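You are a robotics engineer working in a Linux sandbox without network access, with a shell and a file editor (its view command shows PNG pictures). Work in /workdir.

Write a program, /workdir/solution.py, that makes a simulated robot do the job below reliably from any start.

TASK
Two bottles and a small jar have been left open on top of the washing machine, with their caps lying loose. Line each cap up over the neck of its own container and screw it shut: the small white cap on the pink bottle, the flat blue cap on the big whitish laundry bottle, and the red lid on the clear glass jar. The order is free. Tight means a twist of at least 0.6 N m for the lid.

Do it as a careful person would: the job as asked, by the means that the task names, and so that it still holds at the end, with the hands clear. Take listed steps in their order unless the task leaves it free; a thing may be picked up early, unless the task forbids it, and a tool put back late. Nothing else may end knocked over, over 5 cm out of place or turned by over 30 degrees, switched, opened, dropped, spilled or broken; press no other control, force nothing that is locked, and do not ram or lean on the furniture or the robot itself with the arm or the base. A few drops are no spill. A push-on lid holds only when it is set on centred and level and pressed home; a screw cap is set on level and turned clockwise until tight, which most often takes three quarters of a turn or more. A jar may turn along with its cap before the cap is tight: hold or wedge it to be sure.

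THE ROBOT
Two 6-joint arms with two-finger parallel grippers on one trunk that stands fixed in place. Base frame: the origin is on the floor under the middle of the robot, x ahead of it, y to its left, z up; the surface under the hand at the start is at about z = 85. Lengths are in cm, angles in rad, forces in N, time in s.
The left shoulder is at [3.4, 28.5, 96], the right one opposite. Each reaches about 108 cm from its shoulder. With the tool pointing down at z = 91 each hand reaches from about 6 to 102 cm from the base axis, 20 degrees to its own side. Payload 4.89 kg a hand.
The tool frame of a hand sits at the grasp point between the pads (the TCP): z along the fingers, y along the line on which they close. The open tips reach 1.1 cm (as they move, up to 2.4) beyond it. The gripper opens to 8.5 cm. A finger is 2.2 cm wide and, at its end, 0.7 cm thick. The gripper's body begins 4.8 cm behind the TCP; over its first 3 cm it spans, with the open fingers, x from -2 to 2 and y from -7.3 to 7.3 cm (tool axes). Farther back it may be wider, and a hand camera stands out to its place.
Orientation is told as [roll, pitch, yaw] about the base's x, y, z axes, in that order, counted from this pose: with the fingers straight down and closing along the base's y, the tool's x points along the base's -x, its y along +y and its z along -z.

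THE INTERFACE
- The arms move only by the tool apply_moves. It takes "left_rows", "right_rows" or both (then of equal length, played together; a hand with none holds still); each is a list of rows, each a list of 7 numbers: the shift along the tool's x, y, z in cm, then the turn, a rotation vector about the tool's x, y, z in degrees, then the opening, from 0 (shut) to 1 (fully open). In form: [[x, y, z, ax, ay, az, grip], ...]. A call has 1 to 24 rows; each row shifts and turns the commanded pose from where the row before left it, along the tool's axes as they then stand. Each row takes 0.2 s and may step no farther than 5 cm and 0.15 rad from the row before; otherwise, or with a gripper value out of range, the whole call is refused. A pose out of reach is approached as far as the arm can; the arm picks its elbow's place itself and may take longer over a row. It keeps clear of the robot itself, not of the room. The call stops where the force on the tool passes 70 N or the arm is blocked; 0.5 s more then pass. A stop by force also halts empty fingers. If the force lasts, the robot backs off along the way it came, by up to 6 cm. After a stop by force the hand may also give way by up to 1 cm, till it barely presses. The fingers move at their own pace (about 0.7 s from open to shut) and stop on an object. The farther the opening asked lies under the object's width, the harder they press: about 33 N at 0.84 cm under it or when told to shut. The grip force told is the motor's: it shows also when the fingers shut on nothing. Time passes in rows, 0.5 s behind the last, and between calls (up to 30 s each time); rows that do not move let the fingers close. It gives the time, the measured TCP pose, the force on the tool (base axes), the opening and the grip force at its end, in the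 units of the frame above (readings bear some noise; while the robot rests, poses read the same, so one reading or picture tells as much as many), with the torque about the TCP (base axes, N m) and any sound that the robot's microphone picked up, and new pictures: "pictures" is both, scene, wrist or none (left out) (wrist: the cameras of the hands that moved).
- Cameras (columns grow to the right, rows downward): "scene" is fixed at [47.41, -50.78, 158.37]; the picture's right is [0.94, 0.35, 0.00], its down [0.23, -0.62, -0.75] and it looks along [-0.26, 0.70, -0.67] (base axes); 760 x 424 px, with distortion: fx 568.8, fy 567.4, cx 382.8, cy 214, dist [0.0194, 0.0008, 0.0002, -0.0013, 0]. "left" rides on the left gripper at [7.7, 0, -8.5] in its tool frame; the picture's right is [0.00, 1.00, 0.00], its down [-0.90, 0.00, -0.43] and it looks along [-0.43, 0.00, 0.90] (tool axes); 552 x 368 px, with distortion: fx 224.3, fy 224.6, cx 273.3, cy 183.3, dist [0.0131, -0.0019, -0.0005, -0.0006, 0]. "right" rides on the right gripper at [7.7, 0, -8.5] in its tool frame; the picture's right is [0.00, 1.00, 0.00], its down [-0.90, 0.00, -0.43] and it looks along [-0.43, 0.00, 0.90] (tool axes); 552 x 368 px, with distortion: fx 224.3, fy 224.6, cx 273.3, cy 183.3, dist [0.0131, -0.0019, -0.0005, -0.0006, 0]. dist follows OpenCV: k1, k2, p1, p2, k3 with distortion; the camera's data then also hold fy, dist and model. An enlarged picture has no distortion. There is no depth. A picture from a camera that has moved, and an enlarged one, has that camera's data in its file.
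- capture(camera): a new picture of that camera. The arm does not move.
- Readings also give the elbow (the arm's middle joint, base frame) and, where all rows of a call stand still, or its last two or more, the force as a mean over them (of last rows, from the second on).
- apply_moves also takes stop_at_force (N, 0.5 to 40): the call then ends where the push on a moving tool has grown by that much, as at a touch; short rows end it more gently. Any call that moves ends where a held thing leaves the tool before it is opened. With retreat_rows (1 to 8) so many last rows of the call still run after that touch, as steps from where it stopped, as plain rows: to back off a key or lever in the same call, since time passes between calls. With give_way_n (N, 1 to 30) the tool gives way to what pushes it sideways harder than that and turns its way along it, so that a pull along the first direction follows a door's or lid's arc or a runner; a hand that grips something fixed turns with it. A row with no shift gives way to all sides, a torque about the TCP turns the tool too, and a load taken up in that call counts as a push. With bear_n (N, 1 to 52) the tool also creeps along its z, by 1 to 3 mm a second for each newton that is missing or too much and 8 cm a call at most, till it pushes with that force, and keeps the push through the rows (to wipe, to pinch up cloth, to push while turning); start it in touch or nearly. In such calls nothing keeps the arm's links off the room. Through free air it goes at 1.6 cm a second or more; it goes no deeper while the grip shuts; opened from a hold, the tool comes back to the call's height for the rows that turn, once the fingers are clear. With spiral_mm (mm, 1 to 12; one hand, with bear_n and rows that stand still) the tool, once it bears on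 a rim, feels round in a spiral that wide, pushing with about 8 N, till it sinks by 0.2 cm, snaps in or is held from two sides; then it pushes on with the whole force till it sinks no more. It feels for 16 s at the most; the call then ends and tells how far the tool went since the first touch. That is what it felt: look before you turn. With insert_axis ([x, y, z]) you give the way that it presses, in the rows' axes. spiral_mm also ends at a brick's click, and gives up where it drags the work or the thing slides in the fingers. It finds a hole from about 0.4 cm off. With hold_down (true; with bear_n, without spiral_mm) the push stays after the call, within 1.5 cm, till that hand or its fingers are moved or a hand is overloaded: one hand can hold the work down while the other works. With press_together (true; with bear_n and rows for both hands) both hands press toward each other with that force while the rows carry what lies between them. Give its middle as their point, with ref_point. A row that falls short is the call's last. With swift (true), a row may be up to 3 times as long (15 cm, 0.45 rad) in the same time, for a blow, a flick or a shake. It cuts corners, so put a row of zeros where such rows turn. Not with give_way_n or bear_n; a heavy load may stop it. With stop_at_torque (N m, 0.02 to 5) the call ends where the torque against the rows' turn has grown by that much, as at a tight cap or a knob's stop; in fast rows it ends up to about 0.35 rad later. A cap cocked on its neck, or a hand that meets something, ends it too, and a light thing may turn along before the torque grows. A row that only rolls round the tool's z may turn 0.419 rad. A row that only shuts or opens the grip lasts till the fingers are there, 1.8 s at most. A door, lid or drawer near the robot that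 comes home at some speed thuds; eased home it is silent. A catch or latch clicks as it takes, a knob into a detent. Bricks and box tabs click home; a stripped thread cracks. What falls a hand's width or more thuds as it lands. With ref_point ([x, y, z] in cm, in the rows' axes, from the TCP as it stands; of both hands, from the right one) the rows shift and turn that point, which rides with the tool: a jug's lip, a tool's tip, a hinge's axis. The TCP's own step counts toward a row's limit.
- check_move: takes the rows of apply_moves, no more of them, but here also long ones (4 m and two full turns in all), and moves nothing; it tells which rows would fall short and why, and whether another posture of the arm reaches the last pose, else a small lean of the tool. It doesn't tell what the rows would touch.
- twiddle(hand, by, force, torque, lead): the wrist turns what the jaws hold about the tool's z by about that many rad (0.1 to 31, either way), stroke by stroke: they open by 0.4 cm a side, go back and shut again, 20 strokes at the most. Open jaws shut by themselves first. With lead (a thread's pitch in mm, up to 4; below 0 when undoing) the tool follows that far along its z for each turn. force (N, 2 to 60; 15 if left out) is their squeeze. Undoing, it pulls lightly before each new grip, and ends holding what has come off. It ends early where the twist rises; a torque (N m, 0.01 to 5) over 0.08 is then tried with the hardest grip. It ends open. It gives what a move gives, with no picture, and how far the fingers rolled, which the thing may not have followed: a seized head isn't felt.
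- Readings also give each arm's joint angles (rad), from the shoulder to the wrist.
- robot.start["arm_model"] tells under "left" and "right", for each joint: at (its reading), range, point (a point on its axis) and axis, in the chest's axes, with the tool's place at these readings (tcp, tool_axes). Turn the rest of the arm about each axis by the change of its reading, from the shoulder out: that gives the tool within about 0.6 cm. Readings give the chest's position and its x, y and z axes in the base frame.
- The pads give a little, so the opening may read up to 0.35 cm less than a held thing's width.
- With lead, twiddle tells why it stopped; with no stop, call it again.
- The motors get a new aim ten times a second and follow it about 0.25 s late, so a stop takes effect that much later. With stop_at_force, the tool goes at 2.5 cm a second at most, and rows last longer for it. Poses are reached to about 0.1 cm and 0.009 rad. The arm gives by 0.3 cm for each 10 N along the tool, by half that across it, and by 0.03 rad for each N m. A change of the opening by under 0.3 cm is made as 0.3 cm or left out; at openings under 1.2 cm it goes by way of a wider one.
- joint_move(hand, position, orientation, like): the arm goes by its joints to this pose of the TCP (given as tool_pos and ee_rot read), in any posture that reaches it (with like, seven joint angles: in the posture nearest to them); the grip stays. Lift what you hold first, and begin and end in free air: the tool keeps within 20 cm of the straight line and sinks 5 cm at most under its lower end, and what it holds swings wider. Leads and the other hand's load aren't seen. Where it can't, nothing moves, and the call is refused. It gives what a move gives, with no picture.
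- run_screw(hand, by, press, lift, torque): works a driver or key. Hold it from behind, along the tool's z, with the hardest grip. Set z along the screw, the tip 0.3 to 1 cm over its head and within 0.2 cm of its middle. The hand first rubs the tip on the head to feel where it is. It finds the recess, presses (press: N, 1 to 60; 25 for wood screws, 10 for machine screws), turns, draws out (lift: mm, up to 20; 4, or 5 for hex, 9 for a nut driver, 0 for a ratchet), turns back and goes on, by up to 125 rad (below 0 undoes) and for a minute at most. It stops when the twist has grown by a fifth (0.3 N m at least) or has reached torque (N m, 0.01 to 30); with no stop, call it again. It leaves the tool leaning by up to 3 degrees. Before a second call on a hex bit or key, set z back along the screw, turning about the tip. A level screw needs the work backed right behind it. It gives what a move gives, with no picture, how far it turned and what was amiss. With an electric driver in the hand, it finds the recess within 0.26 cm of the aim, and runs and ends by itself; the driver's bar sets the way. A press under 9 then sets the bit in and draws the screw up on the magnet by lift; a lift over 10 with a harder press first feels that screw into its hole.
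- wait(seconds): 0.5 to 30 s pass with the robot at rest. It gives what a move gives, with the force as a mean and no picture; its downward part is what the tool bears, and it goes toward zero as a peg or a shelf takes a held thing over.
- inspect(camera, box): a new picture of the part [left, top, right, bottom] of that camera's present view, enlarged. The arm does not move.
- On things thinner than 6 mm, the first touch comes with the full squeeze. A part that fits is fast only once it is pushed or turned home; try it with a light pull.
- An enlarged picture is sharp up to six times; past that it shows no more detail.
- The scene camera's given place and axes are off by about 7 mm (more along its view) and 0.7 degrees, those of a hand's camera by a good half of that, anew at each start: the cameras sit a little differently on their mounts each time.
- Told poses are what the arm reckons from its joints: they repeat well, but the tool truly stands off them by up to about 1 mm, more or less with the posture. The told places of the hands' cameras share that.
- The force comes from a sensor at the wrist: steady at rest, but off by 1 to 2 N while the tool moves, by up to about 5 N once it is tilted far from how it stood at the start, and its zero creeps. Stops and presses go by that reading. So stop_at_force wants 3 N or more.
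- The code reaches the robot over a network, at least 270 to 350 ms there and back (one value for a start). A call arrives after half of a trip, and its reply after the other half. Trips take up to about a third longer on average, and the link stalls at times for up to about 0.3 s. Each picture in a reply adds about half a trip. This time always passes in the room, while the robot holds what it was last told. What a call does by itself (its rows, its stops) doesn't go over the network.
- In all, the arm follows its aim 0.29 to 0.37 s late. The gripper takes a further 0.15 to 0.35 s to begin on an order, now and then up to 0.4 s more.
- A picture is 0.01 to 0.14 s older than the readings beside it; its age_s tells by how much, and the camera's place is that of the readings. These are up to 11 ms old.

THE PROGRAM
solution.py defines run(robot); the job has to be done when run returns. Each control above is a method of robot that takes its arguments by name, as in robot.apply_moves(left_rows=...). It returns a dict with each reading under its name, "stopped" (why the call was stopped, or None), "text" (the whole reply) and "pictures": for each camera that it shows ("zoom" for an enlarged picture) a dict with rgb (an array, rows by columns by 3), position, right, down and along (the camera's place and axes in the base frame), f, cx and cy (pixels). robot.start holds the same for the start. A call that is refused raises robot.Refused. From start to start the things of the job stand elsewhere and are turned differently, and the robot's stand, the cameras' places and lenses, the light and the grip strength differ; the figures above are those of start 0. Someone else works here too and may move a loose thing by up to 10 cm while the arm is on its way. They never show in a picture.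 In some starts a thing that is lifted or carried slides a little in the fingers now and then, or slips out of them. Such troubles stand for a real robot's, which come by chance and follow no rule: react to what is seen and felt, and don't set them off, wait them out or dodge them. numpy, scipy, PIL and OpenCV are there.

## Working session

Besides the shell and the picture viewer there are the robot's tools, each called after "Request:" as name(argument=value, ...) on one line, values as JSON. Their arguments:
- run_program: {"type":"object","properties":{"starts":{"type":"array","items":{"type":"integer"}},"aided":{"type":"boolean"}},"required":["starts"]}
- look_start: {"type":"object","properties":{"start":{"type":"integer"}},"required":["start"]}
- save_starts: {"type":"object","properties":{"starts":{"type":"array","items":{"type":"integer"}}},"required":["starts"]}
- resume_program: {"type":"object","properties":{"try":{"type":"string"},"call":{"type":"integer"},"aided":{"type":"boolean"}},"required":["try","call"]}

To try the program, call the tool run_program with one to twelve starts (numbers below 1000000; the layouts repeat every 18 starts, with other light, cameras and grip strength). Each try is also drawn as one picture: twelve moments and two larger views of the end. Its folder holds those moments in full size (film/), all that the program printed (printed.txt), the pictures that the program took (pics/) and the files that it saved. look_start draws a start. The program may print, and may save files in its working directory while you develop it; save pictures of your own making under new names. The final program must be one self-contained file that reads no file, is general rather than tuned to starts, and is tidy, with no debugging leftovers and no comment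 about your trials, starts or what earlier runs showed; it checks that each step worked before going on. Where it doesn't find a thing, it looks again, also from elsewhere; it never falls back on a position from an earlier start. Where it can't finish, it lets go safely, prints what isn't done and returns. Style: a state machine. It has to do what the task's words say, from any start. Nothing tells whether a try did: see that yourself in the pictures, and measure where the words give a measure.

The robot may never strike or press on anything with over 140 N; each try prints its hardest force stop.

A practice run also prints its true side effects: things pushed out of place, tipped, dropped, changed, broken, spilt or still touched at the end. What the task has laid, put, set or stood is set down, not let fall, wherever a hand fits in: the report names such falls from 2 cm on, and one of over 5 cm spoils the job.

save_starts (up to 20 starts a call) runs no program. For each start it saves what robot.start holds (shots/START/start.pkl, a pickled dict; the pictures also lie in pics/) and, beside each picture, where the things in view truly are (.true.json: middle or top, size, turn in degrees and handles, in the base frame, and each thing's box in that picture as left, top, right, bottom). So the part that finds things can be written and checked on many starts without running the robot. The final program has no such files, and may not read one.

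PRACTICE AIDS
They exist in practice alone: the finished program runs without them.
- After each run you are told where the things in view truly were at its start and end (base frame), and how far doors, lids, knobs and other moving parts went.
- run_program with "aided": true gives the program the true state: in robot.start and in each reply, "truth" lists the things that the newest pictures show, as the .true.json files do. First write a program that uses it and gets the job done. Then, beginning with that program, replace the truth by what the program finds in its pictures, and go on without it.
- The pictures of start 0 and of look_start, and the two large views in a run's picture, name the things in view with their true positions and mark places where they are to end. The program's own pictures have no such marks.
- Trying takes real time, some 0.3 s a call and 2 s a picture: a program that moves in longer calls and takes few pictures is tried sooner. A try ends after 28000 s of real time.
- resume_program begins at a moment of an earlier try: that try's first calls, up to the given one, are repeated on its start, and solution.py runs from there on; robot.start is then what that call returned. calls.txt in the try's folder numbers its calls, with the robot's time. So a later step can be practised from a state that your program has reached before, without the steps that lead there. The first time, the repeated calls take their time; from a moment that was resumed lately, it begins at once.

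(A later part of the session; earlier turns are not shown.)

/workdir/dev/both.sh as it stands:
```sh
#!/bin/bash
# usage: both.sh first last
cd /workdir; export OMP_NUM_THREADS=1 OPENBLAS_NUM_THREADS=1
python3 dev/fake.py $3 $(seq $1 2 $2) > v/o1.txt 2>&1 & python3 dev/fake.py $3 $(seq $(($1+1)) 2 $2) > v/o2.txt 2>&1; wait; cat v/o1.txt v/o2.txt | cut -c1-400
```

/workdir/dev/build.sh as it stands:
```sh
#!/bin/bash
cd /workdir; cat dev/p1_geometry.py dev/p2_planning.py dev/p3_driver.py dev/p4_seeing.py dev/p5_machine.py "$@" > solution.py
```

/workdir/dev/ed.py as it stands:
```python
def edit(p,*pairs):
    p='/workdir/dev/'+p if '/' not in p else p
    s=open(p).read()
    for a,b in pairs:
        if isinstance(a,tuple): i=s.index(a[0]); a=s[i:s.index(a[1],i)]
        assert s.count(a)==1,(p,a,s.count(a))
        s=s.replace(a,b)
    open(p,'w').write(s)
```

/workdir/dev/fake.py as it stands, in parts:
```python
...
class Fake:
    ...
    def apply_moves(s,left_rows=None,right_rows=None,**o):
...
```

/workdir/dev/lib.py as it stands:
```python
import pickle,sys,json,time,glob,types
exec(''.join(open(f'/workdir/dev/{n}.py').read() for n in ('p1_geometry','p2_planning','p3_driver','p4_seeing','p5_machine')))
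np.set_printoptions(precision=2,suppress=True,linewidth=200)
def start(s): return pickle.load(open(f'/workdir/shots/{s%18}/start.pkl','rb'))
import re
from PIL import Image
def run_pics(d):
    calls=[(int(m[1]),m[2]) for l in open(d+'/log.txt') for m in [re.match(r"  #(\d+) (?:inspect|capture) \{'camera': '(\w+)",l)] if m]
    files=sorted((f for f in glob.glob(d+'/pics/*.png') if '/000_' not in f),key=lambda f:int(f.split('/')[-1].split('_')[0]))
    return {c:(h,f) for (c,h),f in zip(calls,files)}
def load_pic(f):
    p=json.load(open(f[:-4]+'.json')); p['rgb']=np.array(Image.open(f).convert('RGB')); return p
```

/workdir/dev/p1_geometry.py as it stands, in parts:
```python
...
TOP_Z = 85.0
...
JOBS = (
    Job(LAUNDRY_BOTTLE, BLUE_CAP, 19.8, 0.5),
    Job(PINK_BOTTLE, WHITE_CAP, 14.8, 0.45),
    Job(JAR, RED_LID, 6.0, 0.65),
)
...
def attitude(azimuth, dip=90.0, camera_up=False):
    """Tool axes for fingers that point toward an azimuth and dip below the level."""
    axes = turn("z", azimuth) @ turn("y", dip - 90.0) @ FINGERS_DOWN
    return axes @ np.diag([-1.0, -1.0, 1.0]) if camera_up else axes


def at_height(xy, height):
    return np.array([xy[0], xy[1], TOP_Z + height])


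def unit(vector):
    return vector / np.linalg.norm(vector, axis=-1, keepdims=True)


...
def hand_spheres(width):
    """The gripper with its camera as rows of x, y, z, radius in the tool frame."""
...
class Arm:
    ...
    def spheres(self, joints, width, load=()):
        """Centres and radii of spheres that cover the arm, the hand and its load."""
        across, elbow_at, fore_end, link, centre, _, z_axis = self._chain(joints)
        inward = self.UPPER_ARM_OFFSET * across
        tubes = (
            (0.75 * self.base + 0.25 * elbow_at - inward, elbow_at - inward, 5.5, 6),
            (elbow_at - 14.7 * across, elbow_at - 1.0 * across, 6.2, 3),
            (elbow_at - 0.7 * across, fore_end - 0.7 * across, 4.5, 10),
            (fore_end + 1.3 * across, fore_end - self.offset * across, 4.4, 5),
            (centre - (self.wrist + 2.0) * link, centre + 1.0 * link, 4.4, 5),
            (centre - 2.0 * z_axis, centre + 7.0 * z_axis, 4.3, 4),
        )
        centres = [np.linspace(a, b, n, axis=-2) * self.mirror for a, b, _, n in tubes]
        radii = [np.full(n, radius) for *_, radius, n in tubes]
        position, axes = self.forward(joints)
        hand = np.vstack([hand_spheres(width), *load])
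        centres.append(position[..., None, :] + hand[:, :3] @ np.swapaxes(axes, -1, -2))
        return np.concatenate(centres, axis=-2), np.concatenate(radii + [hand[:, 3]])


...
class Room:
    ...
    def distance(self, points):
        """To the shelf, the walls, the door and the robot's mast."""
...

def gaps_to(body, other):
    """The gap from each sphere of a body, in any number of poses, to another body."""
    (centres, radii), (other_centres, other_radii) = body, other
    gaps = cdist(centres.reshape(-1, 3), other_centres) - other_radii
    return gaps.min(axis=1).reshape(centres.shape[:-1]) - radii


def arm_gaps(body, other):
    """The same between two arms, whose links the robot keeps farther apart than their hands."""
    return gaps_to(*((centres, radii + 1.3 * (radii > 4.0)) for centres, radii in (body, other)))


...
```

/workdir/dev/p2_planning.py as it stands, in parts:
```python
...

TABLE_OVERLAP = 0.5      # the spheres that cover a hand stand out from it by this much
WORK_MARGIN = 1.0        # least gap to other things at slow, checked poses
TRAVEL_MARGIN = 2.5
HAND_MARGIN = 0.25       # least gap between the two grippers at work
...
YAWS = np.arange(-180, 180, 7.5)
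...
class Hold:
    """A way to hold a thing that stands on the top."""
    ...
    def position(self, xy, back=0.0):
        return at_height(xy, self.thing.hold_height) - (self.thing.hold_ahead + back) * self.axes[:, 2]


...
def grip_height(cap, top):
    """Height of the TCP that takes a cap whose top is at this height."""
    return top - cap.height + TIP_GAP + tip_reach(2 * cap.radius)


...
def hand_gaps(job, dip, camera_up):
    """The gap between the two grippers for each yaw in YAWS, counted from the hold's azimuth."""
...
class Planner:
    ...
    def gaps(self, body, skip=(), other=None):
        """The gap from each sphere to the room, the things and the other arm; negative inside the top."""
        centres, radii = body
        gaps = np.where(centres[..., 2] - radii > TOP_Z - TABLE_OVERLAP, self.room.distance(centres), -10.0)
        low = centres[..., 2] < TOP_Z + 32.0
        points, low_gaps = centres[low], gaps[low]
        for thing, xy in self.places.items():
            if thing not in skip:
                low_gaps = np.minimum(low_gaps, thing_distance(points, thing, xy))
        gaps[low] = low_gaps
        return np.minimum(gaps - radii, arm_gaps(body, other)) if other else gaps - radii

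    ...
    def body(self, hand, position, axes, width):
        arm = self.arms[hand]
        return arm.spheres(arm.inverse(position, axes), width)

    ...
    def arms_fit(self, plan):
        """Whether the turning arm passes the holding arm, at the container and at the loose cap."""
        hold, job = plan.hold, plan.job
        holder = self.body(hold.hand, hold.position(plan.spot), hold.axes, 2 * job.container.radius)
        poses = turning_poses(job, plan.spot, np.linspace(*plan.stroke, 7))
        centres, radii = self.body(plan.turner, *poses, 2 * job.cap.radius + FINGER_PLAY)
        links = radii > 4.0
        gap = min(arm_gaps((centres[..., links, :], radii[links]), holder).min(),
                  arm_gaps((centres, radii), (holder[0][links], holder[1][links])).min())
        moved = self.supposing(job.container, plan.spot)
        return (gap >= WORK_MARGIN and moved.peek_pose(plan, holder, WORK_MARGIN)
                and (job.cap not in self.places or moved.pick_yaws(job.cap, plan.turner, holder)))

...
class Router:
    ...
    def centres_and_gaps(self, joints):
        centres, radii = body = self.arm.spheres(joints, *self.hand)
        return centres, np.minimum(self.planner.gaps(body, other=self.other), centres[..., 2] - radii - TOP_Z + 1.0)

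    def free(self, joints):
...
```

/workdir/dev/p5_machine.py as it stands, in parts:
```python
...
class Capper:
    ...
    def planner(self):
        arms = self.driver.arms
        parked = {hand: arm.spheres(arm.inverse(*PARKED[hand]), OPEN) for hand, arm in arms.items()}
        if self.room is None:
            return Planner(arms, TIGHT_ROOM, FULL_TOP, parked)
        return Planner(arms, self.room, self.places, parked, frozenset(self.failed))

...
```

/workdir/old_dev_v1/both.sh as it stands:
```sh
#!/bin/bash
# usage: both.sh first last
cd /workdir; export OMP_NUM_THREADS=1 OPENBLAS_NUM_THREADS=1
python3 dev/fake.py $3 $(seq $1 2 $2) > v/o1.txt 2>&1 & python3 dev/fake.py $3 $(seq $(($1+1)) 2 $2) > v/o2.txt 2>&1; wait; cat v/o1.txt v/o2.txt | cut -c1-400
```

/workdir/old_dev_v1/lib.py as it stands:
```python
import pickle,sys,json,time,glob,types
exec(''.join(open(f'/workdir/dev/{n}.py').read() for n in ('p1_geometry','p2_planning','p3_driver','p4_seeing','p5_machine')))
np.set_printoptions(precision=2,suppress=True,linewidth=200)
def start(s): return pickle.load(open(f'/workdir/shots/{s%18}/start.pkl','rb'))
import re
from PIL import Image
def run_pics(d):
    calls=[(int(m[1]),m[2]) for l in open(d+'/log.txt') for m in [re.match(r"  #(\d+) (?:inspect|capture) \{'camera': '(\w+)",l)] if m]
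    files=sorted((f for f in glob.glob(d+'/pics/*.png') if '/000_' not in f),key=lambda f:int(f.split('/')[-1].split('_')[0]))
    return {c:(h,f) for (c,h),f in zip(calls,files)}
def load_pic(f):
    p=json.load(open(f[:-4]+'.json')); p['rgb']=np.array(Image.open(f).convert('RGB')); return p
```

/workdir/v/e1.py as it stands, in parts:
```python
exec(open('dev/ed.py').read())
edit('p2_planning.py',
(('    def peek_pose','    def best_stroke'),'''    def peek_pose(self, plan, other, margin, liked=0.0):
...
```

```bash
cd /workdir && python3 - <<'E'
exec(open('dev/ed.py').read())
edit('p1_geometry.py',
("""            (0.75 * self.base + 0.25 * elbow_at - inward, elbow_at - inward, 5.5, 6),
            (elbow_at - 14.7 * across, elbow_at - 1.0 * across, 6.2, 3),
            (elbow_at - 0.7 * across, fore_end - 0.7 * across, 4.5, 10),
""","""            (0.75 * self.base + 0.25 * elbow_at - inward, elbow_at - inward, 7.0, 6),
            (elbow_at - 14.7 * across, elbow_at - 1.0 * across, 7.2, 3),
            (elbow_at - 0.7 * across, fore_end - 0.7 * across + 0.5 * unit(fore_end - elbow_at), 6.5, 10),
"""),
("""    return gaps_to(*((centres, radii + 1.3 * (radii > 4.0)) for centres, radii in (body, other)))
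""","""    return gaps_to(*((centres, np.maximum(radii, 5.7 * is_link(radii))) for centres, radii in (body, other)))
"""),
("""def gaps_to(body, other):""","""def is_link(radii):
    \"\"\"Which of a body's spheres cover the arm rather than the hand.\"\"\"
    return radii > 4.0


def top_gaps(body):
    \"\"\"How far each sphere may still sink toward the top; those of a hand stand out from it a little.\"\"\"
    centres, radii = body
    return centres[..., 2] - radii - TOP_Z + np.where(is_link(radii), -0.7, 0.5)


def gaps_to(body, other):"""))
edit('p2_planning.py',
("TABLE_OVERLAP = 0.5      # the spheres that cover a hand stand out from it by this much\n",""),
("np.where(centres[..., 2] - radii > TOP_Z - TABLE_OVERLAP, self.room.distance(centres), -10.0)","np.where(top_gaps(body) > 0, self.room.distance(centres), -10.0)"),
("links = radii > 4.0","links = is_link(radii)"),
("""        centres, radii = body = self.arm.spheres(joints, *self.hand)
        return centres, np.minimum(self.planner.gaps(body, other=self.other), centres[..., 2] - radii - TOP_Z + 1.0)
""","""        body = self.arm.spheres(joints, *self.hand)
        return body[0], np.minimum(self.planner.gaps(body, other=self.other), top_gaps(body) + 0.5)
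"""))
E
grep -n -A14 "^SET_ON" runs/017_start9/log.txt | cut -c1-330 | head -60; grep -h spiral runs/01[0-7]*/log.txt | cut -c1-520 | head -20
```

```text
149:SET_ON
150-  #83 t=105.1 r n=3  p=[39.87, 12.35, 96.23] yaw=33 F=[-0.4, 0.5, 0.1] T=[-0.07, -0.08, -0.03] w=4.37
151-     truth blue [39.6, 12.2, 94.5] yaw -87.0 tilt 4
152-  #84 t=107.4 r n=7  p=[46.0, 2.58, 112.54] yaw=30 F=[-0.6, 1.0, -0.4] T=[-0.15, -0.08, 0.01] w=4.37
153-     truth blue [45.8, 2.3, 110.8] yaw -90.0 tilt 3
154-  #85 t=109.0 r n=3  p=[50.21, -0.82, 109.31] yaw=30 F=[-0.1, 0.7, -0.1] T=[-0.09, 0.0, 0.02] w=4.37
155-     truth blue [50.0, -1.0, 107.6] yaw -90.0 tilt 0
156-  #86 inspect {'camera': 'right', 'box': [176, 71, 377, 273]}
157-     find r=2.15 h=23.32 guess=[50.21 -0.82] -> [50.1  -0.71] cover=0.89 scale=1.010 ok
158-     find r=1.81 h=19.80 guess=[47.19 -2.58] -> [47.06 -2.52] cover=0.86 scale=1.018 ok
159-  #87 t=111.0 r n=2  p=[47.16, -2.58, 109.28] yaw=30 F=[-0.4, 0.4, 0.4] T=[-0.05, -0.05, 0.0] w=4.37
160-     truth blue [47.0, -2.7, 107.6] yaw -90.0 tilt 0
161-  #88 t=112.3 r n=2  p=[47.11, -2.66, 108.07] yaw=30 F=[-0.8, 0.5, 0.4] T=[-0.04, -0.11, 0.01] w=4.37
162-     truth blue [46.9, -2.8, 106.4] yaw -90.0 tilt 0
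163-  #89 t=114.9 r n=8 {'stop_at_force': 4} p=[47.14, -2.64, 106.35] yaw=30 F=[-0.6, 1.0, 1.3] T=[-0.07, 0.01, 0.02] w=4.37 STOP stopped in row 8 (right hand): the force on the tool changed by as muc
--
194:SET_ON
195-  #106 t=168.2 r n=1  p=[48.39, -1.51, 110.04] yaw=45 F=[-0.4, 0.3, 0.4] T=[-0.05, -0.06, 0.0] w=4.31
196-     truth blue [48.6, -1.4, 108.4] yaw 91.0 tilt 1
197-  #107 t=169.3 r n=1  p=[49.53, -0.19, 109.31] yaw=45 F=[-0.2, 0.6, -0.1] T=[-0.09, -0.04, -0.01] w=4.31
198-     truth blue [49.7, -0.1, 107.7] yaw 91.0 tilt 1
199-  #108 inspect {'camera': 'right', 'box': [176, 72, 377, 273]}
200-     find r=2.15 h=23.31 guess=[49.53 -0.19] -> [49.83  0.22] cover=0.77 scale=1.025 ok
201-     find r=1.81 h=19.80 guess=[47.1  -2.66] -> [47.09 -2.4 ] cover=0.85 scale=1.021 ok
202-  #109 t=171.3 r n=2  p=[46.87, -2.81, 109.28] yaw=45 F=[0.3, 0.8, 0.6] T=[-0.09, 0.07, 0.0] w=4.31
203-     truth blue [47.0, -2.7, 107.6] yaw 91.0 tilt 1
204-  #110 t=172.7 r n=2  p=[46.83, -2.75, 107.96] yaw=45 F=[0.3, 0.7, 0.8] T=[-0.09, 0.07, 0.0] w=4.31
205-     truth blue [47.0, -2.6, 106.3] yaw 91.0 tilt 1
206-  #111 t=175.2 r n=8 {'stop_at_force': 4} p=[46.84, -2.77, 106.32] yaw=45 F=[-0.4, 0.4, 1.1] T=[-0.11, -0.04, 0.01] w=4.31 STOP stopped in row 8 (right hand): the force on the tool changed by as muc
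207-     truth blue [47.0, -2.7, 104.7] yaw 91.0 tilt 0
208-RUN_DOWN
--
347:SET_ON
348-  #193 t=331.2 r n=7  p=[39.35, -7.14, 107.18] yaw=36 F=[-0.5, 0.4, -0.2] T=[-0.05, -0.06, 0.0] w=5.39
349-     truth red [39.4, -7.3, 105.5] yaw -84.0 tilt 7
350-  #194 t=333.0 r n=4  p=[44.02, -3.78, 116.13] yaw=34 F=[0.4, 0.4, 0.0] T=[-0.06, 0.05, -0.02] w=5.39
351-     truth red [44.0, -4.0, 114.5] yaw -86.0 tilt 7
352-  #195 t=335.4 r n=7  p=[49.81, 10.58, 104.6] yaw=30 F=[-0.2, 0.2, -0.1] T=[0.0, -0.03, -0.01] w=5.39
353-     truth red [49.7, 10.5, 102.9] yaw -90.0 tilt 0
354-  #196 inspect {'camera': 'right', 'box': [157, 45, 396, 284]}
355-     find r=2.67 h=18.58 guess=[49.81 10.58] -> [49.72 10.66] cover=0.77 scale=0.997 ok
356-     find r=2.71 h=4.65 guess=[49.75 10.54] -> [49.65 10.74] cover=0.77 scale=1.005 ok
357-  #197 t=337.9 r n=5  p=[49.67, 10.64, 95.64] yaw=30 F=[0.0, 0.3, 0.2] T=[-0.05, 0.0, -0.01] w=5.39
358-     truth red [49.5, 10.5, 94.0] yaw -90.0 tilt 1
359-  #198 t=339.3 r n=2  p=[49.69, 10.64, 94.31] yaw=30 F=[0.2, 0.0, 0.6] T=[0.0, 0.04, 0.03] w=5.39
360-     truth red [49.6, 10.5, 92.6] yaw -90.0 tilt 0
361-  #199 t=341.8 r n=8 {'stop_at_force': 4} p=[49.79, 10.65, 92.67] yaw=30 F=[0.1, 0.2, 1.2] T=[0.04, 0.01, 0.01] w=5.39 STOP stopped in row 8 (right hand): the force on the tool changed by as muc
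--
382:SET_ON
383-  #214 t=370.5 r n=2  p=[49.62, 10.23, 101.05] yaw=52 F=[0.1, 0.3, -0.2] T=[-0.04, 0.03, -0.02] w=5.36
384-     truth red [49.6, 10.1, 99.4] yaw -45.0 tilt 0
385-  #215 t=371.8 r n=2  p=[49.76, 10.64, 104.72] yaw=52 F=[-0.1, 0.3, 0.0] T=[-0.04, 0.0, -0.03] w=5.36
386-     truth red [49.7, 10.5, 103.1] yaw -45.0 tilt 0
387-  #216 inspect {'camera': 'right', 'box': [157, 45, 396, 284]}
388-     find r=2.67 h=18.75 guess=[49.76 10.64] -> [49.76 10.77] cover=0.81 scale=0.996 ok
389-     find r=2.71 h=4.65 guess=[49.76 10.63] -> [49.63 10.76] cover=0.96 scale=1.008 ok
390-  #217 t=374.4 r n=5  p=[49.72, 10.66, 95.57] yaw=52 F=[0.1, 0.2, 0.6] T=[-0.04, 0.02, -0.01] w=5.36
391-     truth red [49.7, 10.5, 93.9] yaw -45.0 tilt 0
392-  #218 t=375.7 r n=2  p=[49.57, 10.66, 94.35] yaw=52 F=[-0.1, 0.2, 0.6] T=[-0.01, -0.02, 0.01] w=5.36
393-     truth red [49.5, 10.5, 92.7] yaw -45.0 tilt 0
  #469 t=726.0 r n=3 {'bear_n': 10, 'spiral_mm': 6} p=[46.9, 28.26, 102.38] yaw=-142 F=[2.5, -0.6, 8.4] T=[-0.05, -0.18, 0.0] w=3.12 ['the right tool went since the first touch: [-0.15, -0.6, 0.0]', 'hardest press of base, trunk or arm so far: 65 N', 'stops so far: 2']
  #104 t=161.4 r n=3 {'bear_n': 10, 'spiral_mm': 6} p=[46.21, 22.62, 101.47] yaw=-151 F=[1.7, -1.4, 7.0] T=[0.11, -0.16, -0.04] w=3.13 ['the right tool went since the first touch: [-0.24, 0.04, 0.01]']
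  #490 t=842.2 r n=3 {'bear_n': 10, 'spiral_mm': 6} p=[45.17, 27.57, 101.46] yaw=-143 F=[0.0, 0.0, 0.5] T=[-0.02, -0.03, 0.0] w=3.13 STOP stopped in row 3 (right hand): it sank and bears again, or is held fro ['the right tool went since the first touch: [0.11, 0.06, -0.93]', 'hardest press of base, trunk or arm so far: 49 N', 'stops so far: 2']
  #94 t=138.2 r n=3 {'bear_n': 10, 'spiral_mm': 6} p=[50.86, 0.61, 106.03] yaw=83 F=[-0.7, -2.1, 0.3] T=[0.19, -0.11, 0.01] w=4.31 STOP stopped in row 3 (right hand): it sank and bears again, or is held fro ['the right tool went since the first touch: [0.01, 0.32, -0.96]']
  #155 t=270.3 l n=3 {'bear_n': 10, 'spiral_mm': 6} p=[49.95, 19.6, 101.44] yaw=60 F=[0.5, 0.1, 0.6] T=[-0.01, 0.02, 0.01] w=3.13 STOP stopped in row 3 (left hand): it sank and bears again, or is held from ['the left tool went since the first touch: [0.0, -0.13, -0.94]']
  #239 t=445.6 r n=3 {'bear_n': 10, 'spiral_mm': 6} p=[37.31, 8.44, 92.4] yaw=98 F=[-1.1, -1.7, 1.2] T=[0.07, -0.09, 0.02] w=5.36 STOP stopped in row 3 (right hand): it sank and bears again, or is held fro ['the right tool went since the first touch: [-0.1, 0.25, -0.65]']
  #148 t=245.4 r n=3 {'bear_n': 10, 'spiral_mm': 6} p=[46.78, 28.63, 101.41] yaw=-67 F=[-0.3, 0.9, 1.4] T=[-0.02, -0.04, 0.01] w=3.12 STOP stopped in row 3 (right hand): it sank and bears again, or is held fro ['the right tool went since the first touch: [0.01, -0.21, -0.94]']
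  #90 t=116.7 l n=3 {'bear_n': 10, 'spiral_mm': 6} p=[53.4, -1.96, 106.35] yaw=-105 F=[0.0, 0.4, 0.8] T=[-0.04, -0.01, 0.01] w=4.37 STOP stopped in row 3 (left hand): it sank and bears again, or is held from ['the left tool went since the first touch: [0.08, 0.05, -0.92]']
  #97 t=140.9 l n=3 {'bear_n': 10, 'spiral_mm': 6} p=[51.59, -10.61, 106.24] yaw=-98 F=[-0.8, 0.6, 1.3] T=[-0.08, -0.09, 0.0] w=4.32 STOP stopped in row 3 (left hand): it sank and bears again, or is held from ['the left tool went since the first touch: [0.08, -0.22, -0.91]']
  #94 t=147.4 l n=3 {'bear_n': 10, 'spiral_mm': 6} p=[53.42, 2.29, 106.45] yaw=-124 F=[2.0, -1.9, 6.8] T=[0.0, 0.03, 0.02] w=4.29 ['the left tool went since the first touch: [-0.4, 0.29, -0.49]']
  #174 t=297.7 l n=3 {'bear_n': 10, 'spiral_mm': 6} p=[51.56, 30.34, 101.48] yaw=-82 F=[0.4, -0.5, 1.0] T=[-0.01, -0.01, 0.01] w=3.14 STOP stopped in row 3 (left hand): it sank and bears again, or is held from ['the left tool went since the first touch: [-0.09, 0.05, -0.95]']
  #250 t=435.9 r n=3 {'bear_n': 10, 'spiral_mm': 6} p=[47.79, 10.5, 92.68] yaw=120 F=[0.6, 0.5, 1.3] T=[-0.04, 0.0, -0.01] w=5.37 STOP stopped in row 3 (right hand): it sank and bears again, or is held fro ['the right tool went since the first touch: [-0.05, -0.1, -0.62]']
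  #284 t=477.0 r n=3 {'bear_n': 10, 'spiral_mm': 6} p=[51.81, 2.38, 105.79] yaw=90 F=[1.5, 0.0, -0.2] T=[0.05, 0.01, 0.01] w=4.36 STOP stopped in row 3 (right hand): it sank and bears again, or is held fro ['the right tool went since the first touch: [0.08, 0.24, -0.93]']
```

```bash
cd /workdir && time dev/both.sh 0 17 v
```

```text
0 3 t=429 calls=172 pics=84 worst=(1.2, 'tighten') off=0.0 cpu=23 cal5365445 | CAP laun l az-120 d20 [-3.  0.] s330 | CAP pink r az142 d30  s330 | shift jar l az-8 d41 [-14.   0.] | CAP jar l az-90 d24u  s60 | shift jar l az-8 d41 [14.1  0. ]
2 3 t=493 calls=201 pics=95 worst=(1.03, 'tighten') off=0.1 cpu=14 cal5346555 | CAP laun r az-8 d20 [-2.3 -1.9] s330 | shift whit l az-22 d60 [-7.  12.1] | CAP pink l az0 d40 [-13.2   4.8] s75 | shift jar l az-60 d65u [-23.   0.] | CAP jar l az-128 d24u  s60 | shift jar l az-60 d65u [23.   0.1]
4 3 t=526 calls=216 pics=88 worst=(-0.46, 'survey', 'left', array([ 51.,  33., 123.]), 18, -0.5, True, 1) off=0.1 cpu=20 cal4356543 | CAP laun r az-8 d20 [-8.4 -7.1] s330 | CAP pink l az8 d30  s330 | shift jar r az22 d41u [-21.6  -7.9] | CAP jar l az-165 d24u  s60 | shift jar r az22 d41 [21.6  7.9]
6 3 t=411 calls=180 pics=71 worst=(1.21, 'run_down') off=0.0 cpu=14 cal5365433 | CAP laun r az38 d20 [-7.5  2.7] s330 | CAP pink l az45 d40 [-5.5  0. ] s60 | CAP jar l az-135 d24u [-2.3 -1.9] s60
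8 3 t=717 calls=293 pics=128 worst=(1.18, 'run_down') off=0.1 cpu=49 cal4545535 | CAP laun r az15 d20 [-3.  0.] s330 | CAP pink l az-45 d30 [-14.   0.] s330 | shift pink r az-60 d30 [-16.9   6.2] | shift laun r az-8 d30 [-6.6  2.4] | shift laun l az-30 d30 [-9.4  3.4] | shift jar r az82 d65u [-13.2  -4.8] | CAP jar l az-135 d24u  s60 | shift jar r az82 d65u [13.2  4.8] | shift pink r az-60 d30 [16
10 3 t=453 calls=188 pics=87 worst=(1.23, 'run_down') off=0.1 cpu=13 cal4355534 | CAP laun r az0 d20 [-8.4  7.1] s330 | CAP pink l az-38 d40 [-18.   0.] s60 | shift jar l az22 d65 [-18.   0.] | CAP jar l az-128 d24u  s60 | shift jar l az22 d65 [18. -0.]
12 3 t=360 calls=147 pics=67 worst=(1.16, 'tighten') off=0.0 cpu=16 cal5334546 | CAP laun r az8 d20  s330 | CAP pink l az-45 d30  s330 | CAP jar l az-135 d24u [-2.8 -1. ] s60
14 3 t=474 calls=193 pics=88 worst=(1.15, 'tighten') off=0.1 cpu=14 cal4344654 | CAP laun r az0 d30 [-6.1  5.1] s330 | CAP pink l az15 d30 [-7.5 -2.7] s330 | shift jar l az30 d65 [-13.2  -4.8] | CAP jar l az-180 d24u  s60 | shift jar l az30 d65 [13.1  4.8]
16 3 t=450 calls=180 pics=83 worst=(1.2, 'tighten') off=0.0 cpu=12 cal4355546 | CAP laun r az0 d20 [-5.5  9.5] s330 | CAP pink l az15 d30 [-16.9   6.2] s330 | shift jar l az8 d65 [-18.   0.] | CAP jar l az-75 d24u  s60 | shift jar l az8 d65 [17.9  0.1]
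1 3 t=436 calls=177 pics=86 worst=(1.19, 'tighten') off=0.0 cpu=16 cal4354546 | CAP laun r az0 d20  s330 | CAP pink l az8 d30 [-18.   0.] s330 | shift jar l az0 d65 [-16.9   6.2] | CAP jar r az142 d24u  s60 | shift jar l az0 d65 [16.8 -6.1]
3 3 t=529 calls=224 pics=96 worst=(-1.3, 'survey', 'left', array([ 50.,  34., 121.]), 18, -1.3, True, 1) off=0.1 cpu=19 cal5345535 | CAP laun r az45 d20 [-10.3   3.8] s330 | CAP pink l az-22 d40 [-2.8  1. ] s60 | shift pink r az15 d40 [-7.  12.1] | shift jar r az-15 d41 [-16.9  -6.2] | CAP jar l az-150 d24u  s60 | shift jar r az-15 d41 [16.9  6.1] | shift pink r az-22 d40 [  6.9 -12.1]
5 3 t=401 calls=161 pics=71 worst=(1.1, 'tighten') off=0.1 cpu=8 cal3365545 | CAP laun r az0 d20 [-7.5  2.7] s330 | CAP pink l az15 d30 [-18.   0.] s330 | CAP jar l az-75 d24u  s105
7 3 t=533 calls=219 pics=96 worst=(1.13, 'tighten') off=0.1 cpu=44 cal5345535 | CAP laun l az-128 d10u [-2.8  1. ] s330 | CAP pink l az0 d30  s330 | shift pink l az68 d40 [-3.5  6.1] | shift jar l az52 d65 [-16.9  -6.2] | CAP jar l az-150 d24u  s60 | shift jar l az52 d65u [16.9  6.1] | shift pink l az68 d40 [ 3.4 -6. ]
9 3 t=387 calls=159 pics=79 worst=(1.19, 'tighten') off=0.0 cpu=12 cal4345436 | CAP laun r az0 d20  s330 | CAP jar l az-142 d24u  s45 | shift whit l az15 d60 [-7.  12.1] | CAP pink l az15 d30  s330
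11 3 t=369 calls=156 pics=69 worst=(1.15, 'set_on') off=0.1 cpu=15 cal3355436 | CAP laun r az-8 d20  s330 | CAP pink l az0 d30  s330 | CAP jar l az-112 d24u [-7.5  2.7] s60
13 3 t=431 calls=177 pics=82 worst=(1.2, 'tighten') off=0.1 cpu=19 cal3465436 | CAP laun r az-8 d20 [-2.8  4.8] s330 | CAP pink l az-8 d30  s330 | shift jar l az60 d65u [-16.9  -6.2] | CAP jar l az-158 d24u  s60 | shift jar l az60 d65u [17.   6.2]
15 3 t=356 calls=149 pics=68 worst=(1.15, 'tighten') off=0.0 cpu=14 cal4355546 | CAP laun l az-128 d10 [-0.5  3. ] s330 | CAP pink l az22 d30  s330 | CAP jar l az-150 d24u  s60
17 3 t=405 calls=169 pics=69 worst=(1.16, 'tighten') off=0.0 cpu=11 cal4355436 | CAP laun l az-135 d10  s330 | CAP pink l az15 d30 [-16.9   6.2] s330 | CAP jar l az-112 d24u [0.5 3. ] s60
real	2m55.459s
user	5m15.341s
sys	0m14.050s
```

```bash
cd /workdir && cat > solution.py <<'E'
def run(robot):
    s=robot.start
    h=min(('left','right'),key=lambda h:abs(s[h+'_ee_rot'][0])+abs(s[h+'_ee_rot'][1]))
    def show(r):
        print(r['time'],r[h+'_tool_pos'],r[h+'_contact_force'],r[h+'_torque'],r['stopped'],[l for l in r['text'].split('\n') if 'touch' in l],[(t['name'][:5],t['centre'],t['tilt']) for t in r.get('truth',[]) if t['name'] in('lid','blend jar','laundry liquid bottle','polish remover bottle') and abs(t['centre'][0]-r[h+'_tool_pos'][0])+abs(t['centre'][1]-r[h+'_tool_pos'][1])<3])
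    show(s)
    for mm in (6,6,3):
        show(robot.apply_moves(**{h+'_rows':[[0]*7]*3},bear_n=10,spiral_mm=mm))
E
grep -n -B1 -A12 "^SET_ON" runs/017_start9/log.txt | grep stop_at_force | cut -c1-120; ls runs
```

```text
206-  #111 t=175.2 r n=8 {'stop_at_force': 4} p=[46.84, -2.77, 106.32] yaw=45 F=[-0.4, 0.4, 1.1] T=[-0.11, -0.04, 0.01] 
394-  #219 t=378.3 r n=8 {'stop_at_force': 4} p=[49.67, 10.61, 92.65] yaw=52 F=[0.0, 0.6, 1.0] T=[-0.03, -0.01, -0.02] w
607-  #351 t=621.4 l n=8 {'stop_at_force': 4} p=[46.05, 28.81, 101.49] yaw=-0 F=[-0.1, -0.3, 1.7] T=[-0.02, 0.03, 0.02] 
643-  #373 t=680.0 l n=8 {'stop_at_force': 4} p=[46.32, 28.84, 101.53] yaw=15 F=[-0.5, 0.3, 0.5] T=[-0.02, 0.01, 0.04] w
002_start0
003_start0
004_start0
005_start5
006_start5
007_start5
008_start5
009_start10
009_start15
009_start3
009_start4
010_start10
010_start12
010_start15
010_start17
010_start2
010_start8
011_start1
011_start4
011_start5
012_start1
013_start1
014_start1
015_start0
015_start1
015_start2
015_start3
015_start4
015_start5
016_start0
016_start1
016_start2
016_start3
017_start11
017_start13
017_start14
017_start16
017_start6
017_start7
017_start9
018_start14
019_start14
020_start14
021_start14
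```

Request:
resume_program(try="017_start9", call=89, aided=true)

```text
start 9: the program ran to its end; ended at 167 s after 3 calls; force stops 0; side effects: detergent is still touched; detergent/cap is still touched; picture: runs/022_start9/film.png
truly, at the start (base frame, cm): polish remover bottle middle [46.0, 28.7, 92.4], turned 45.0 degrees; laundry liquid bottle middle [47.1, -2.8, 94.9], turned -78.0 degrees; blend jar middle [49.8, 10.4, 88.0], turned -92.0 degrees; fabric rinse bottle middle [67.4, 30.8, 141.2], turned -91.0 degrees; wash powder box middle [67.9, -5.6, 140.5], turned -89.0 degrees; hand towel middle [61.5, 58.3, 115.2], its own corners [[51.1, 57.0, 103.3], [72.0, 56.3, 104.3], [70.9, 60.2, 103.7], [50.6, 58.9, 104.8]], 8% lying open; stain soak bottle middle [66.7, -22.8, 139.7], turned -82.0 degrees; lid middle [38.0, -3.1, 85.8], turned -90.0 degrees; lid middle [37.0, -16.1, 85.6], turned -90.0 degrees; wash powder box middle [67.9, 12.9, 140.5], turned -89.0 degrees; stain soak bottle middle [66.9, -32.8, 139.7], turned -85.0 degrees; dosing cup middle [70.0, -8.0, 88.0], turned -90.0 degrees; lid middle [38.0, 11.9, 85.8], turned -90.0 degrees; washing machine plug middle [83.8, -12.0, 97.0], turned -90.0 degrees
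truly, at the end (base frame, cm): polish remover bottle middle [46.0, 28.7, 92.4], turned 45.0 degrees; laundry liquid bottle middle [46.9, -2.7, 94.9], turned -79.0 degrees; blend jar middle [49.8, 10.4, 88.0], turned -92.0 degrees; lid middle [46.9, -2.5, 104.7], turned -91.0 degrees; lid middle [38.0, -3.1, 85.8], turned -90.0 degrees; lid middle [37.0, -16.1, 85.6], turned -90.0 degrees; dosing cup middle [70.0, -8.0, 88.0], turned -90.0 degrees; washing machine program dial middle [24.6, 12.5, 77.6], turned to 0.0 degrees (shut 0.0, open 315.0); washing machine plug middle [83.8, -12.0, 97.0], turned -90.0 degrees; tumble dryer water tank middle [30.8, -30.2, 76.8], slid to 0.0 (shut 0.0, open 20.0); washing machine cord middle [82.7, -10.9, 86.7]; wash powder box middle [67.9, -5.6, 140.5], turned -89.0 degrees; washing machine soap drawer middle [33.7, 30.5, 77.0], slid to 0.0 (shut 0.0, open 20.0); stain soak bottle middle [66.7, -22.8, 139.7], turned -82.0 degrees; wash powder box middle [67.9, 12.9, 140.5], turned -89.0 degrees
truly, parts that move: washing machine program dial turns from 0 (shut) to 315 (open) degrees: 0 at the start, 0 to 0 on the way, 0 at the end; washing machine soap drawer slides from 0 (shut) to 200 (open) mm: 0 at the start, 0 to 0 on the way, 0 at the end; tumble dryer water tank slides from 0 (shut) to 200 (open) mm: 0 at the start, 0 to 0 on the way, 0 at the end
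114.9 [47.14, -2.63, 106.35] [-0.6, 1.0, 1.3] [-0.07, 0.01, 0.02] stopped in row 8 (right hand): the force on the tool changed by as much as was asked; the commanded pose now lies on the row's line, as far along as the tool got [] [('laund', [46.9, -2.8, 94.9], 0), ('lid', [47.0, -2.8, 104.7], 0)]
132.5 [47.13, -2.59, 106.36] [-1.3, -0.8, 9.3] [0.11, 0.14, 0.04] None ['the right tool went since the first touch: [-0.04, 0.04, 0.01]'] [('laund', [47.0, -2.8, 94.9], 0), ('lid', [47.0, -2.7, 104.7], 0)]
149.6 [47.15, -2.53, 106.38] [-2.2, -2.2, 7.5] [-0.12, 0.03, 0.04] None ['the right tool went since the first touch: [0.03, 0.09, 0.01]'] [('laund', [47.0, -2.7, 94.9], 0), ('lid', [47.0, -2.7, 104.7], 0)]
166.8 [47.08, -2.35, 106.41] [0.9, -5.5, 9.6] [-0.25, -0.01, 0.07] None ['the right tool went since the first touch: [-0.07, 0.16, 0.03]'] [('laund', [46.9, -2.7, 94.9], 1), ('lid', [46.9, -2.5, 104.7], 1)]
```

```bash
cd /workdir && grep -n -A16 "^SET_ON" runs/017_start14/log.txt | cut -c1-230 | head -40; cat dev/mont.py; cat > /tmp/g.py <<'E'
exec(open('/workdir/dev/lib.py').read())
for job in JOBS:
  for dip in job.container.hold_dips:
    for up in (False,True):
        g=hand_gaps(job,dip,up); ok=g>=HAND_MARGIN
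        if not ok.any(): continue
        hold=Hold(job.container,"",0.,dip,up); holder=hand_spheres(2*job.container.radius); t=hand_spheres(2*job.cap.radius)
        axes=np.array([attitude(y) for y in YAWS[ok]]); out=[]
        for off in (-.8,0,.8,1.3):
          for rise in (0,.65):
            p=at_height((0,0),grip_height(job.cap,job.rim+job.cap.height)-rise)+off*axes[:,None,:,0]
            out.append(gaps_to((p+t[:,:3]@np.swapaxes(axes,-1,-2),t[:,3]),(hold.position((0,0))+holder[:,:3]@hold.axes.T,holder[:,3])).min())
        print(job.container.name,dip,up,ok.sum(),np.array(out))
E
python3 /tmp/g.py
```

```text
154:SET_ON
155-  #86 t=116.7 l n=1  p=[48.15, 23.2, 92.58] yaw=0 F=[0.1, -0.2, -0.2] T=[0.03, 0.02, 0.0] w=4.35
156-     truth blue [48.2, 23.2, 91.1] yaw -89.0 tilt 0
157-  #87 t=119.4 l n=8  p=[47.41, 13.45, 112.12] yaw=-37 F=[-0.5, 0.0, -0.5] T=[0.0, -0.06, -0.01] w=4.29
158-     truth blue [47.4, 13.5, 110.7] yaw -116.0 tilt 2
159-  #88 t=122.5 l n=10  p=[51.18, -1.16, 110.17] yaw=-109 F=[-0.4, 0.1, 0.0] T=[0.01, -0.05, 0.0] w=4.29
160-     truth blue [51.2, -1.1, 109.3] yaw 172.0 tilt 1
161-  #89 t=123.9 l n=2  p=[51.58, -1.59, 109.36] yaw=-120 F=[0.0, -0.2, -0.2] T=[0.02, 0.02, -0.01] w=4.29
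162-     truth blue [51.6, -1.5, 108.5] yaw 162.0 tilt 0
163-  #90 inspect {'camera': 'left', 'box': [160, 78, 374, 292]}
164-     find r=2.15 h=23.50 guess=[51.58 -1.59] -> [50.68 -2.11] cover=0.56 scale=1.033 ok
165-     find r=1.81 h=19.80 guess=[53.29  1.43] -> [52.93  1.52] cover=0.88 scale=1.013 ok
166-  #91 t=126.3 l n=3  p=[53.82, 2.02, 109.15] yaw=-120 F=[0.5, -0.2, -0.4] T=[0.03, 0.06, 0.0] w=4.29
167-     truth blue [53.9, 2.1, 108.3] yaw 162.0 tilt 1
168-  #92 t=127.7 l n=2  p=[53.82, 2.02, 107.88] yaw=-120 F=[0.1, -0.3, 0.5] T=[0.06, 0.02, 0.01] w=4.29
169-     truth blue [53.9, 2.1, 107.0] yaw 162.0 tilt 1
170-  #93 t=129.8 l n=8 {'stop_at_force': 4} p=[53.79, 1.99, 106.96] yaw=-120 F=[0.2, -0.3, 0.5] T=[0.04, 0.04, 0.01] w=4.29 STOP stopped in row 6 (left hand): the force on the tool changed by as much
--
286:SET_ON
287-  #168 t=285.4 l n=7  p=[49.52, 16.65, 109.19] yaw=-86 F=[-0.1, -0.1, 0.0] T=[0.03, -0.02, -0.01] w=3.14
288-     truth white [49.5, 16.8, 107.4] yaw -93.0 tilt 3
289-  #169 t=287.5 l n=5  p=[51.93, 27.54, 104.47] yaw=-83 F=[-0.2, -0.8, 0.1] T=[0.12, -0.02, 0.02] w=3.14
290-     truth white [51.9, 27.7, 102.6] yaw -90.0 tilt 0
291-  #170 inspect {'camera': 'left', 'box': [184, 111, 351, 278]}
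292-     find r=1.55 h=18.39 guess=[51.93 27.54] -> [51.7  27.54] cover=0.65 scale=1.035 ok
293-     find r=1.21 h=14.80 guess=[51.55 30.45] -> [51.36 30.31] cover=1.00 scale=1.041 ok
294-  #171 t=289.6 l n=2  p=[51.57, 30.31, 104.42] yaw=-83 F=[-0.6, -1.0, -0.2] T=[0.16, -0.09, 0.01] w=3.14
295-     truth white [51.6, 30.4, 102.6] yaw -90.0 tilt 0
296-  #172 t=291.1 l n=2  p=[51.6, 30.28, 103.23] yaw=-83 F=[-0.3, -0.4, -0.2] T=[0.07, -0.04, 0.01] w=3.14
297-     truth white [51.6, 30.4, 101.4] yaw -90.0 tilt 0
298-  #173 t=292.9 l n=8 {'stop_at_force': 4} p=[51.65, 30.29, 102.44] yaw=-82 F=[0.2, -0.6, 0.4] T=[0.11, 0.02, 0.02] w=3.14 STOP stopped in row 5 (left hand): the force on the tool changed by as much
299-     truth white [51.7, 30.4, 100.6] yaw -89.0 tilt 0
300-  #174 t=297.7 l n=3 {'bear_n': 10, 'spiral_mm': 6} p=[51.56, 30.34, 101.48] yaw=-82 F=[0.4, -0.5, 1.0] T=[-0.01, -0.01, 0.01] w=3.14 STOP stopped in row 3 (left hand): it sank and bears again, or is held from ['the left tool 
301-     truth white [51.6, 30.5, 99.6] yaw -89.0 tilt 0
302-RUN_DOWN
--
500:SET_ON
501-  #305 t=552.1 r n=9  p=[48.29, 14.64, 104.57] yaw=113 F=[-0.1, 0.5, -0.8] T=[-0.07, -0.02, 0.0] w=5.38
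502-     truth laun [54.9, 6.4, 94.9] yaw 100.0 tilt 0
503-     truth red [48.2, 14.7, 102.9] yaw -90.0 tilt 1
import sys,cv2,numpy as np
def mont(ims,cols,out,w=552,h=372):
    t=[]
    for i in ims:
        if isinstance(i,str): i=cv2.imread(i)
        s=min(w/i.shape[1],h/i.shape[0]); i=cv2.resize(i,None,fx=s,fy=s,interpolation=cv2.INTER_AREA if s<1 else cv2.INTER_CUBIC)
        c=np.zeros((h,w,3),np.uint8); c[:min(h,i.shape[0]),:min(w,i.shape[1])]=i[:h,:w]; t.append(c)
    while len(t)%cols: t.append(np.zeros((h,w,3),np.uint8))
    cv2.imwrite(out,np.vstack([np.hstack(t[i:i+cols]) for i in range(0,len(t),cols)]))
if __name__=='__main__':
    mont(sys.argv[3:],int(sys.argv[2]),sys.argv[1])
laundry bottle 10 False 48 [4.61 4.29 4.85 4.54 4.61 4.29 4.38 4.05]
laundry bottle 10 True 48 [2.45 2.21 2.71 2.3  2.45 2.21 2.21 2.12]
laundry bottle 20 False 48 [2.94 2.62 3.18 2.85 2.94 2.62 2.7  2.41]
laundry bottle 20 True 34 [ 0.6   0.15  0.99  0.69  0.6   0.15  0.41 -0.08]
laundry bottle 30 False 48 [1.2  0.89 1.42 1.13 1.2  0.89 0.99 0.67]
laundry bottle 30 True 14 [-0.   -0.23  0.68  0.35 -0.   -0.23 -0.44 -0.47]
pink bottle 20 False 48 [3.49 3.23 3.8  3.36 3.49 3.23 3.2  3.12]
pink bottle 20 True 34 [ 0.33  0.14  0.82  0.67  0.33  0.14  0.13 -0.09]
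pink bottle 30 False 48 [1.88 1.35 1.97 1.45 1.88 1.35 1.68 1.23]
pink bottle 30 True 18 [-0.29 -0.27  0.45  0.46 -0.29 -0.27 -0.7  -0.68]
pink bottle 40 False 22 [ 0.46  0.12  1.03  0.71  0.46  0.12  0.06 -0.16]
jar 24 False 34 [ 0.39  0.23  1.    0.88  0.39  0.23  0.08 -0.11]
jar 24 True 25 [-0.06 -0.1   0.62  0.59 -0.06 -0.1  -0.42 -0.47]
jar 30 False 10 [0.65 0.35 1.1  0.66 0.65 0.35 0.4  0.05]
jar 30 True 5 [ 0.61  0.06  1.07  0.58  0.29  0.25 -0.2  -0.24]
```

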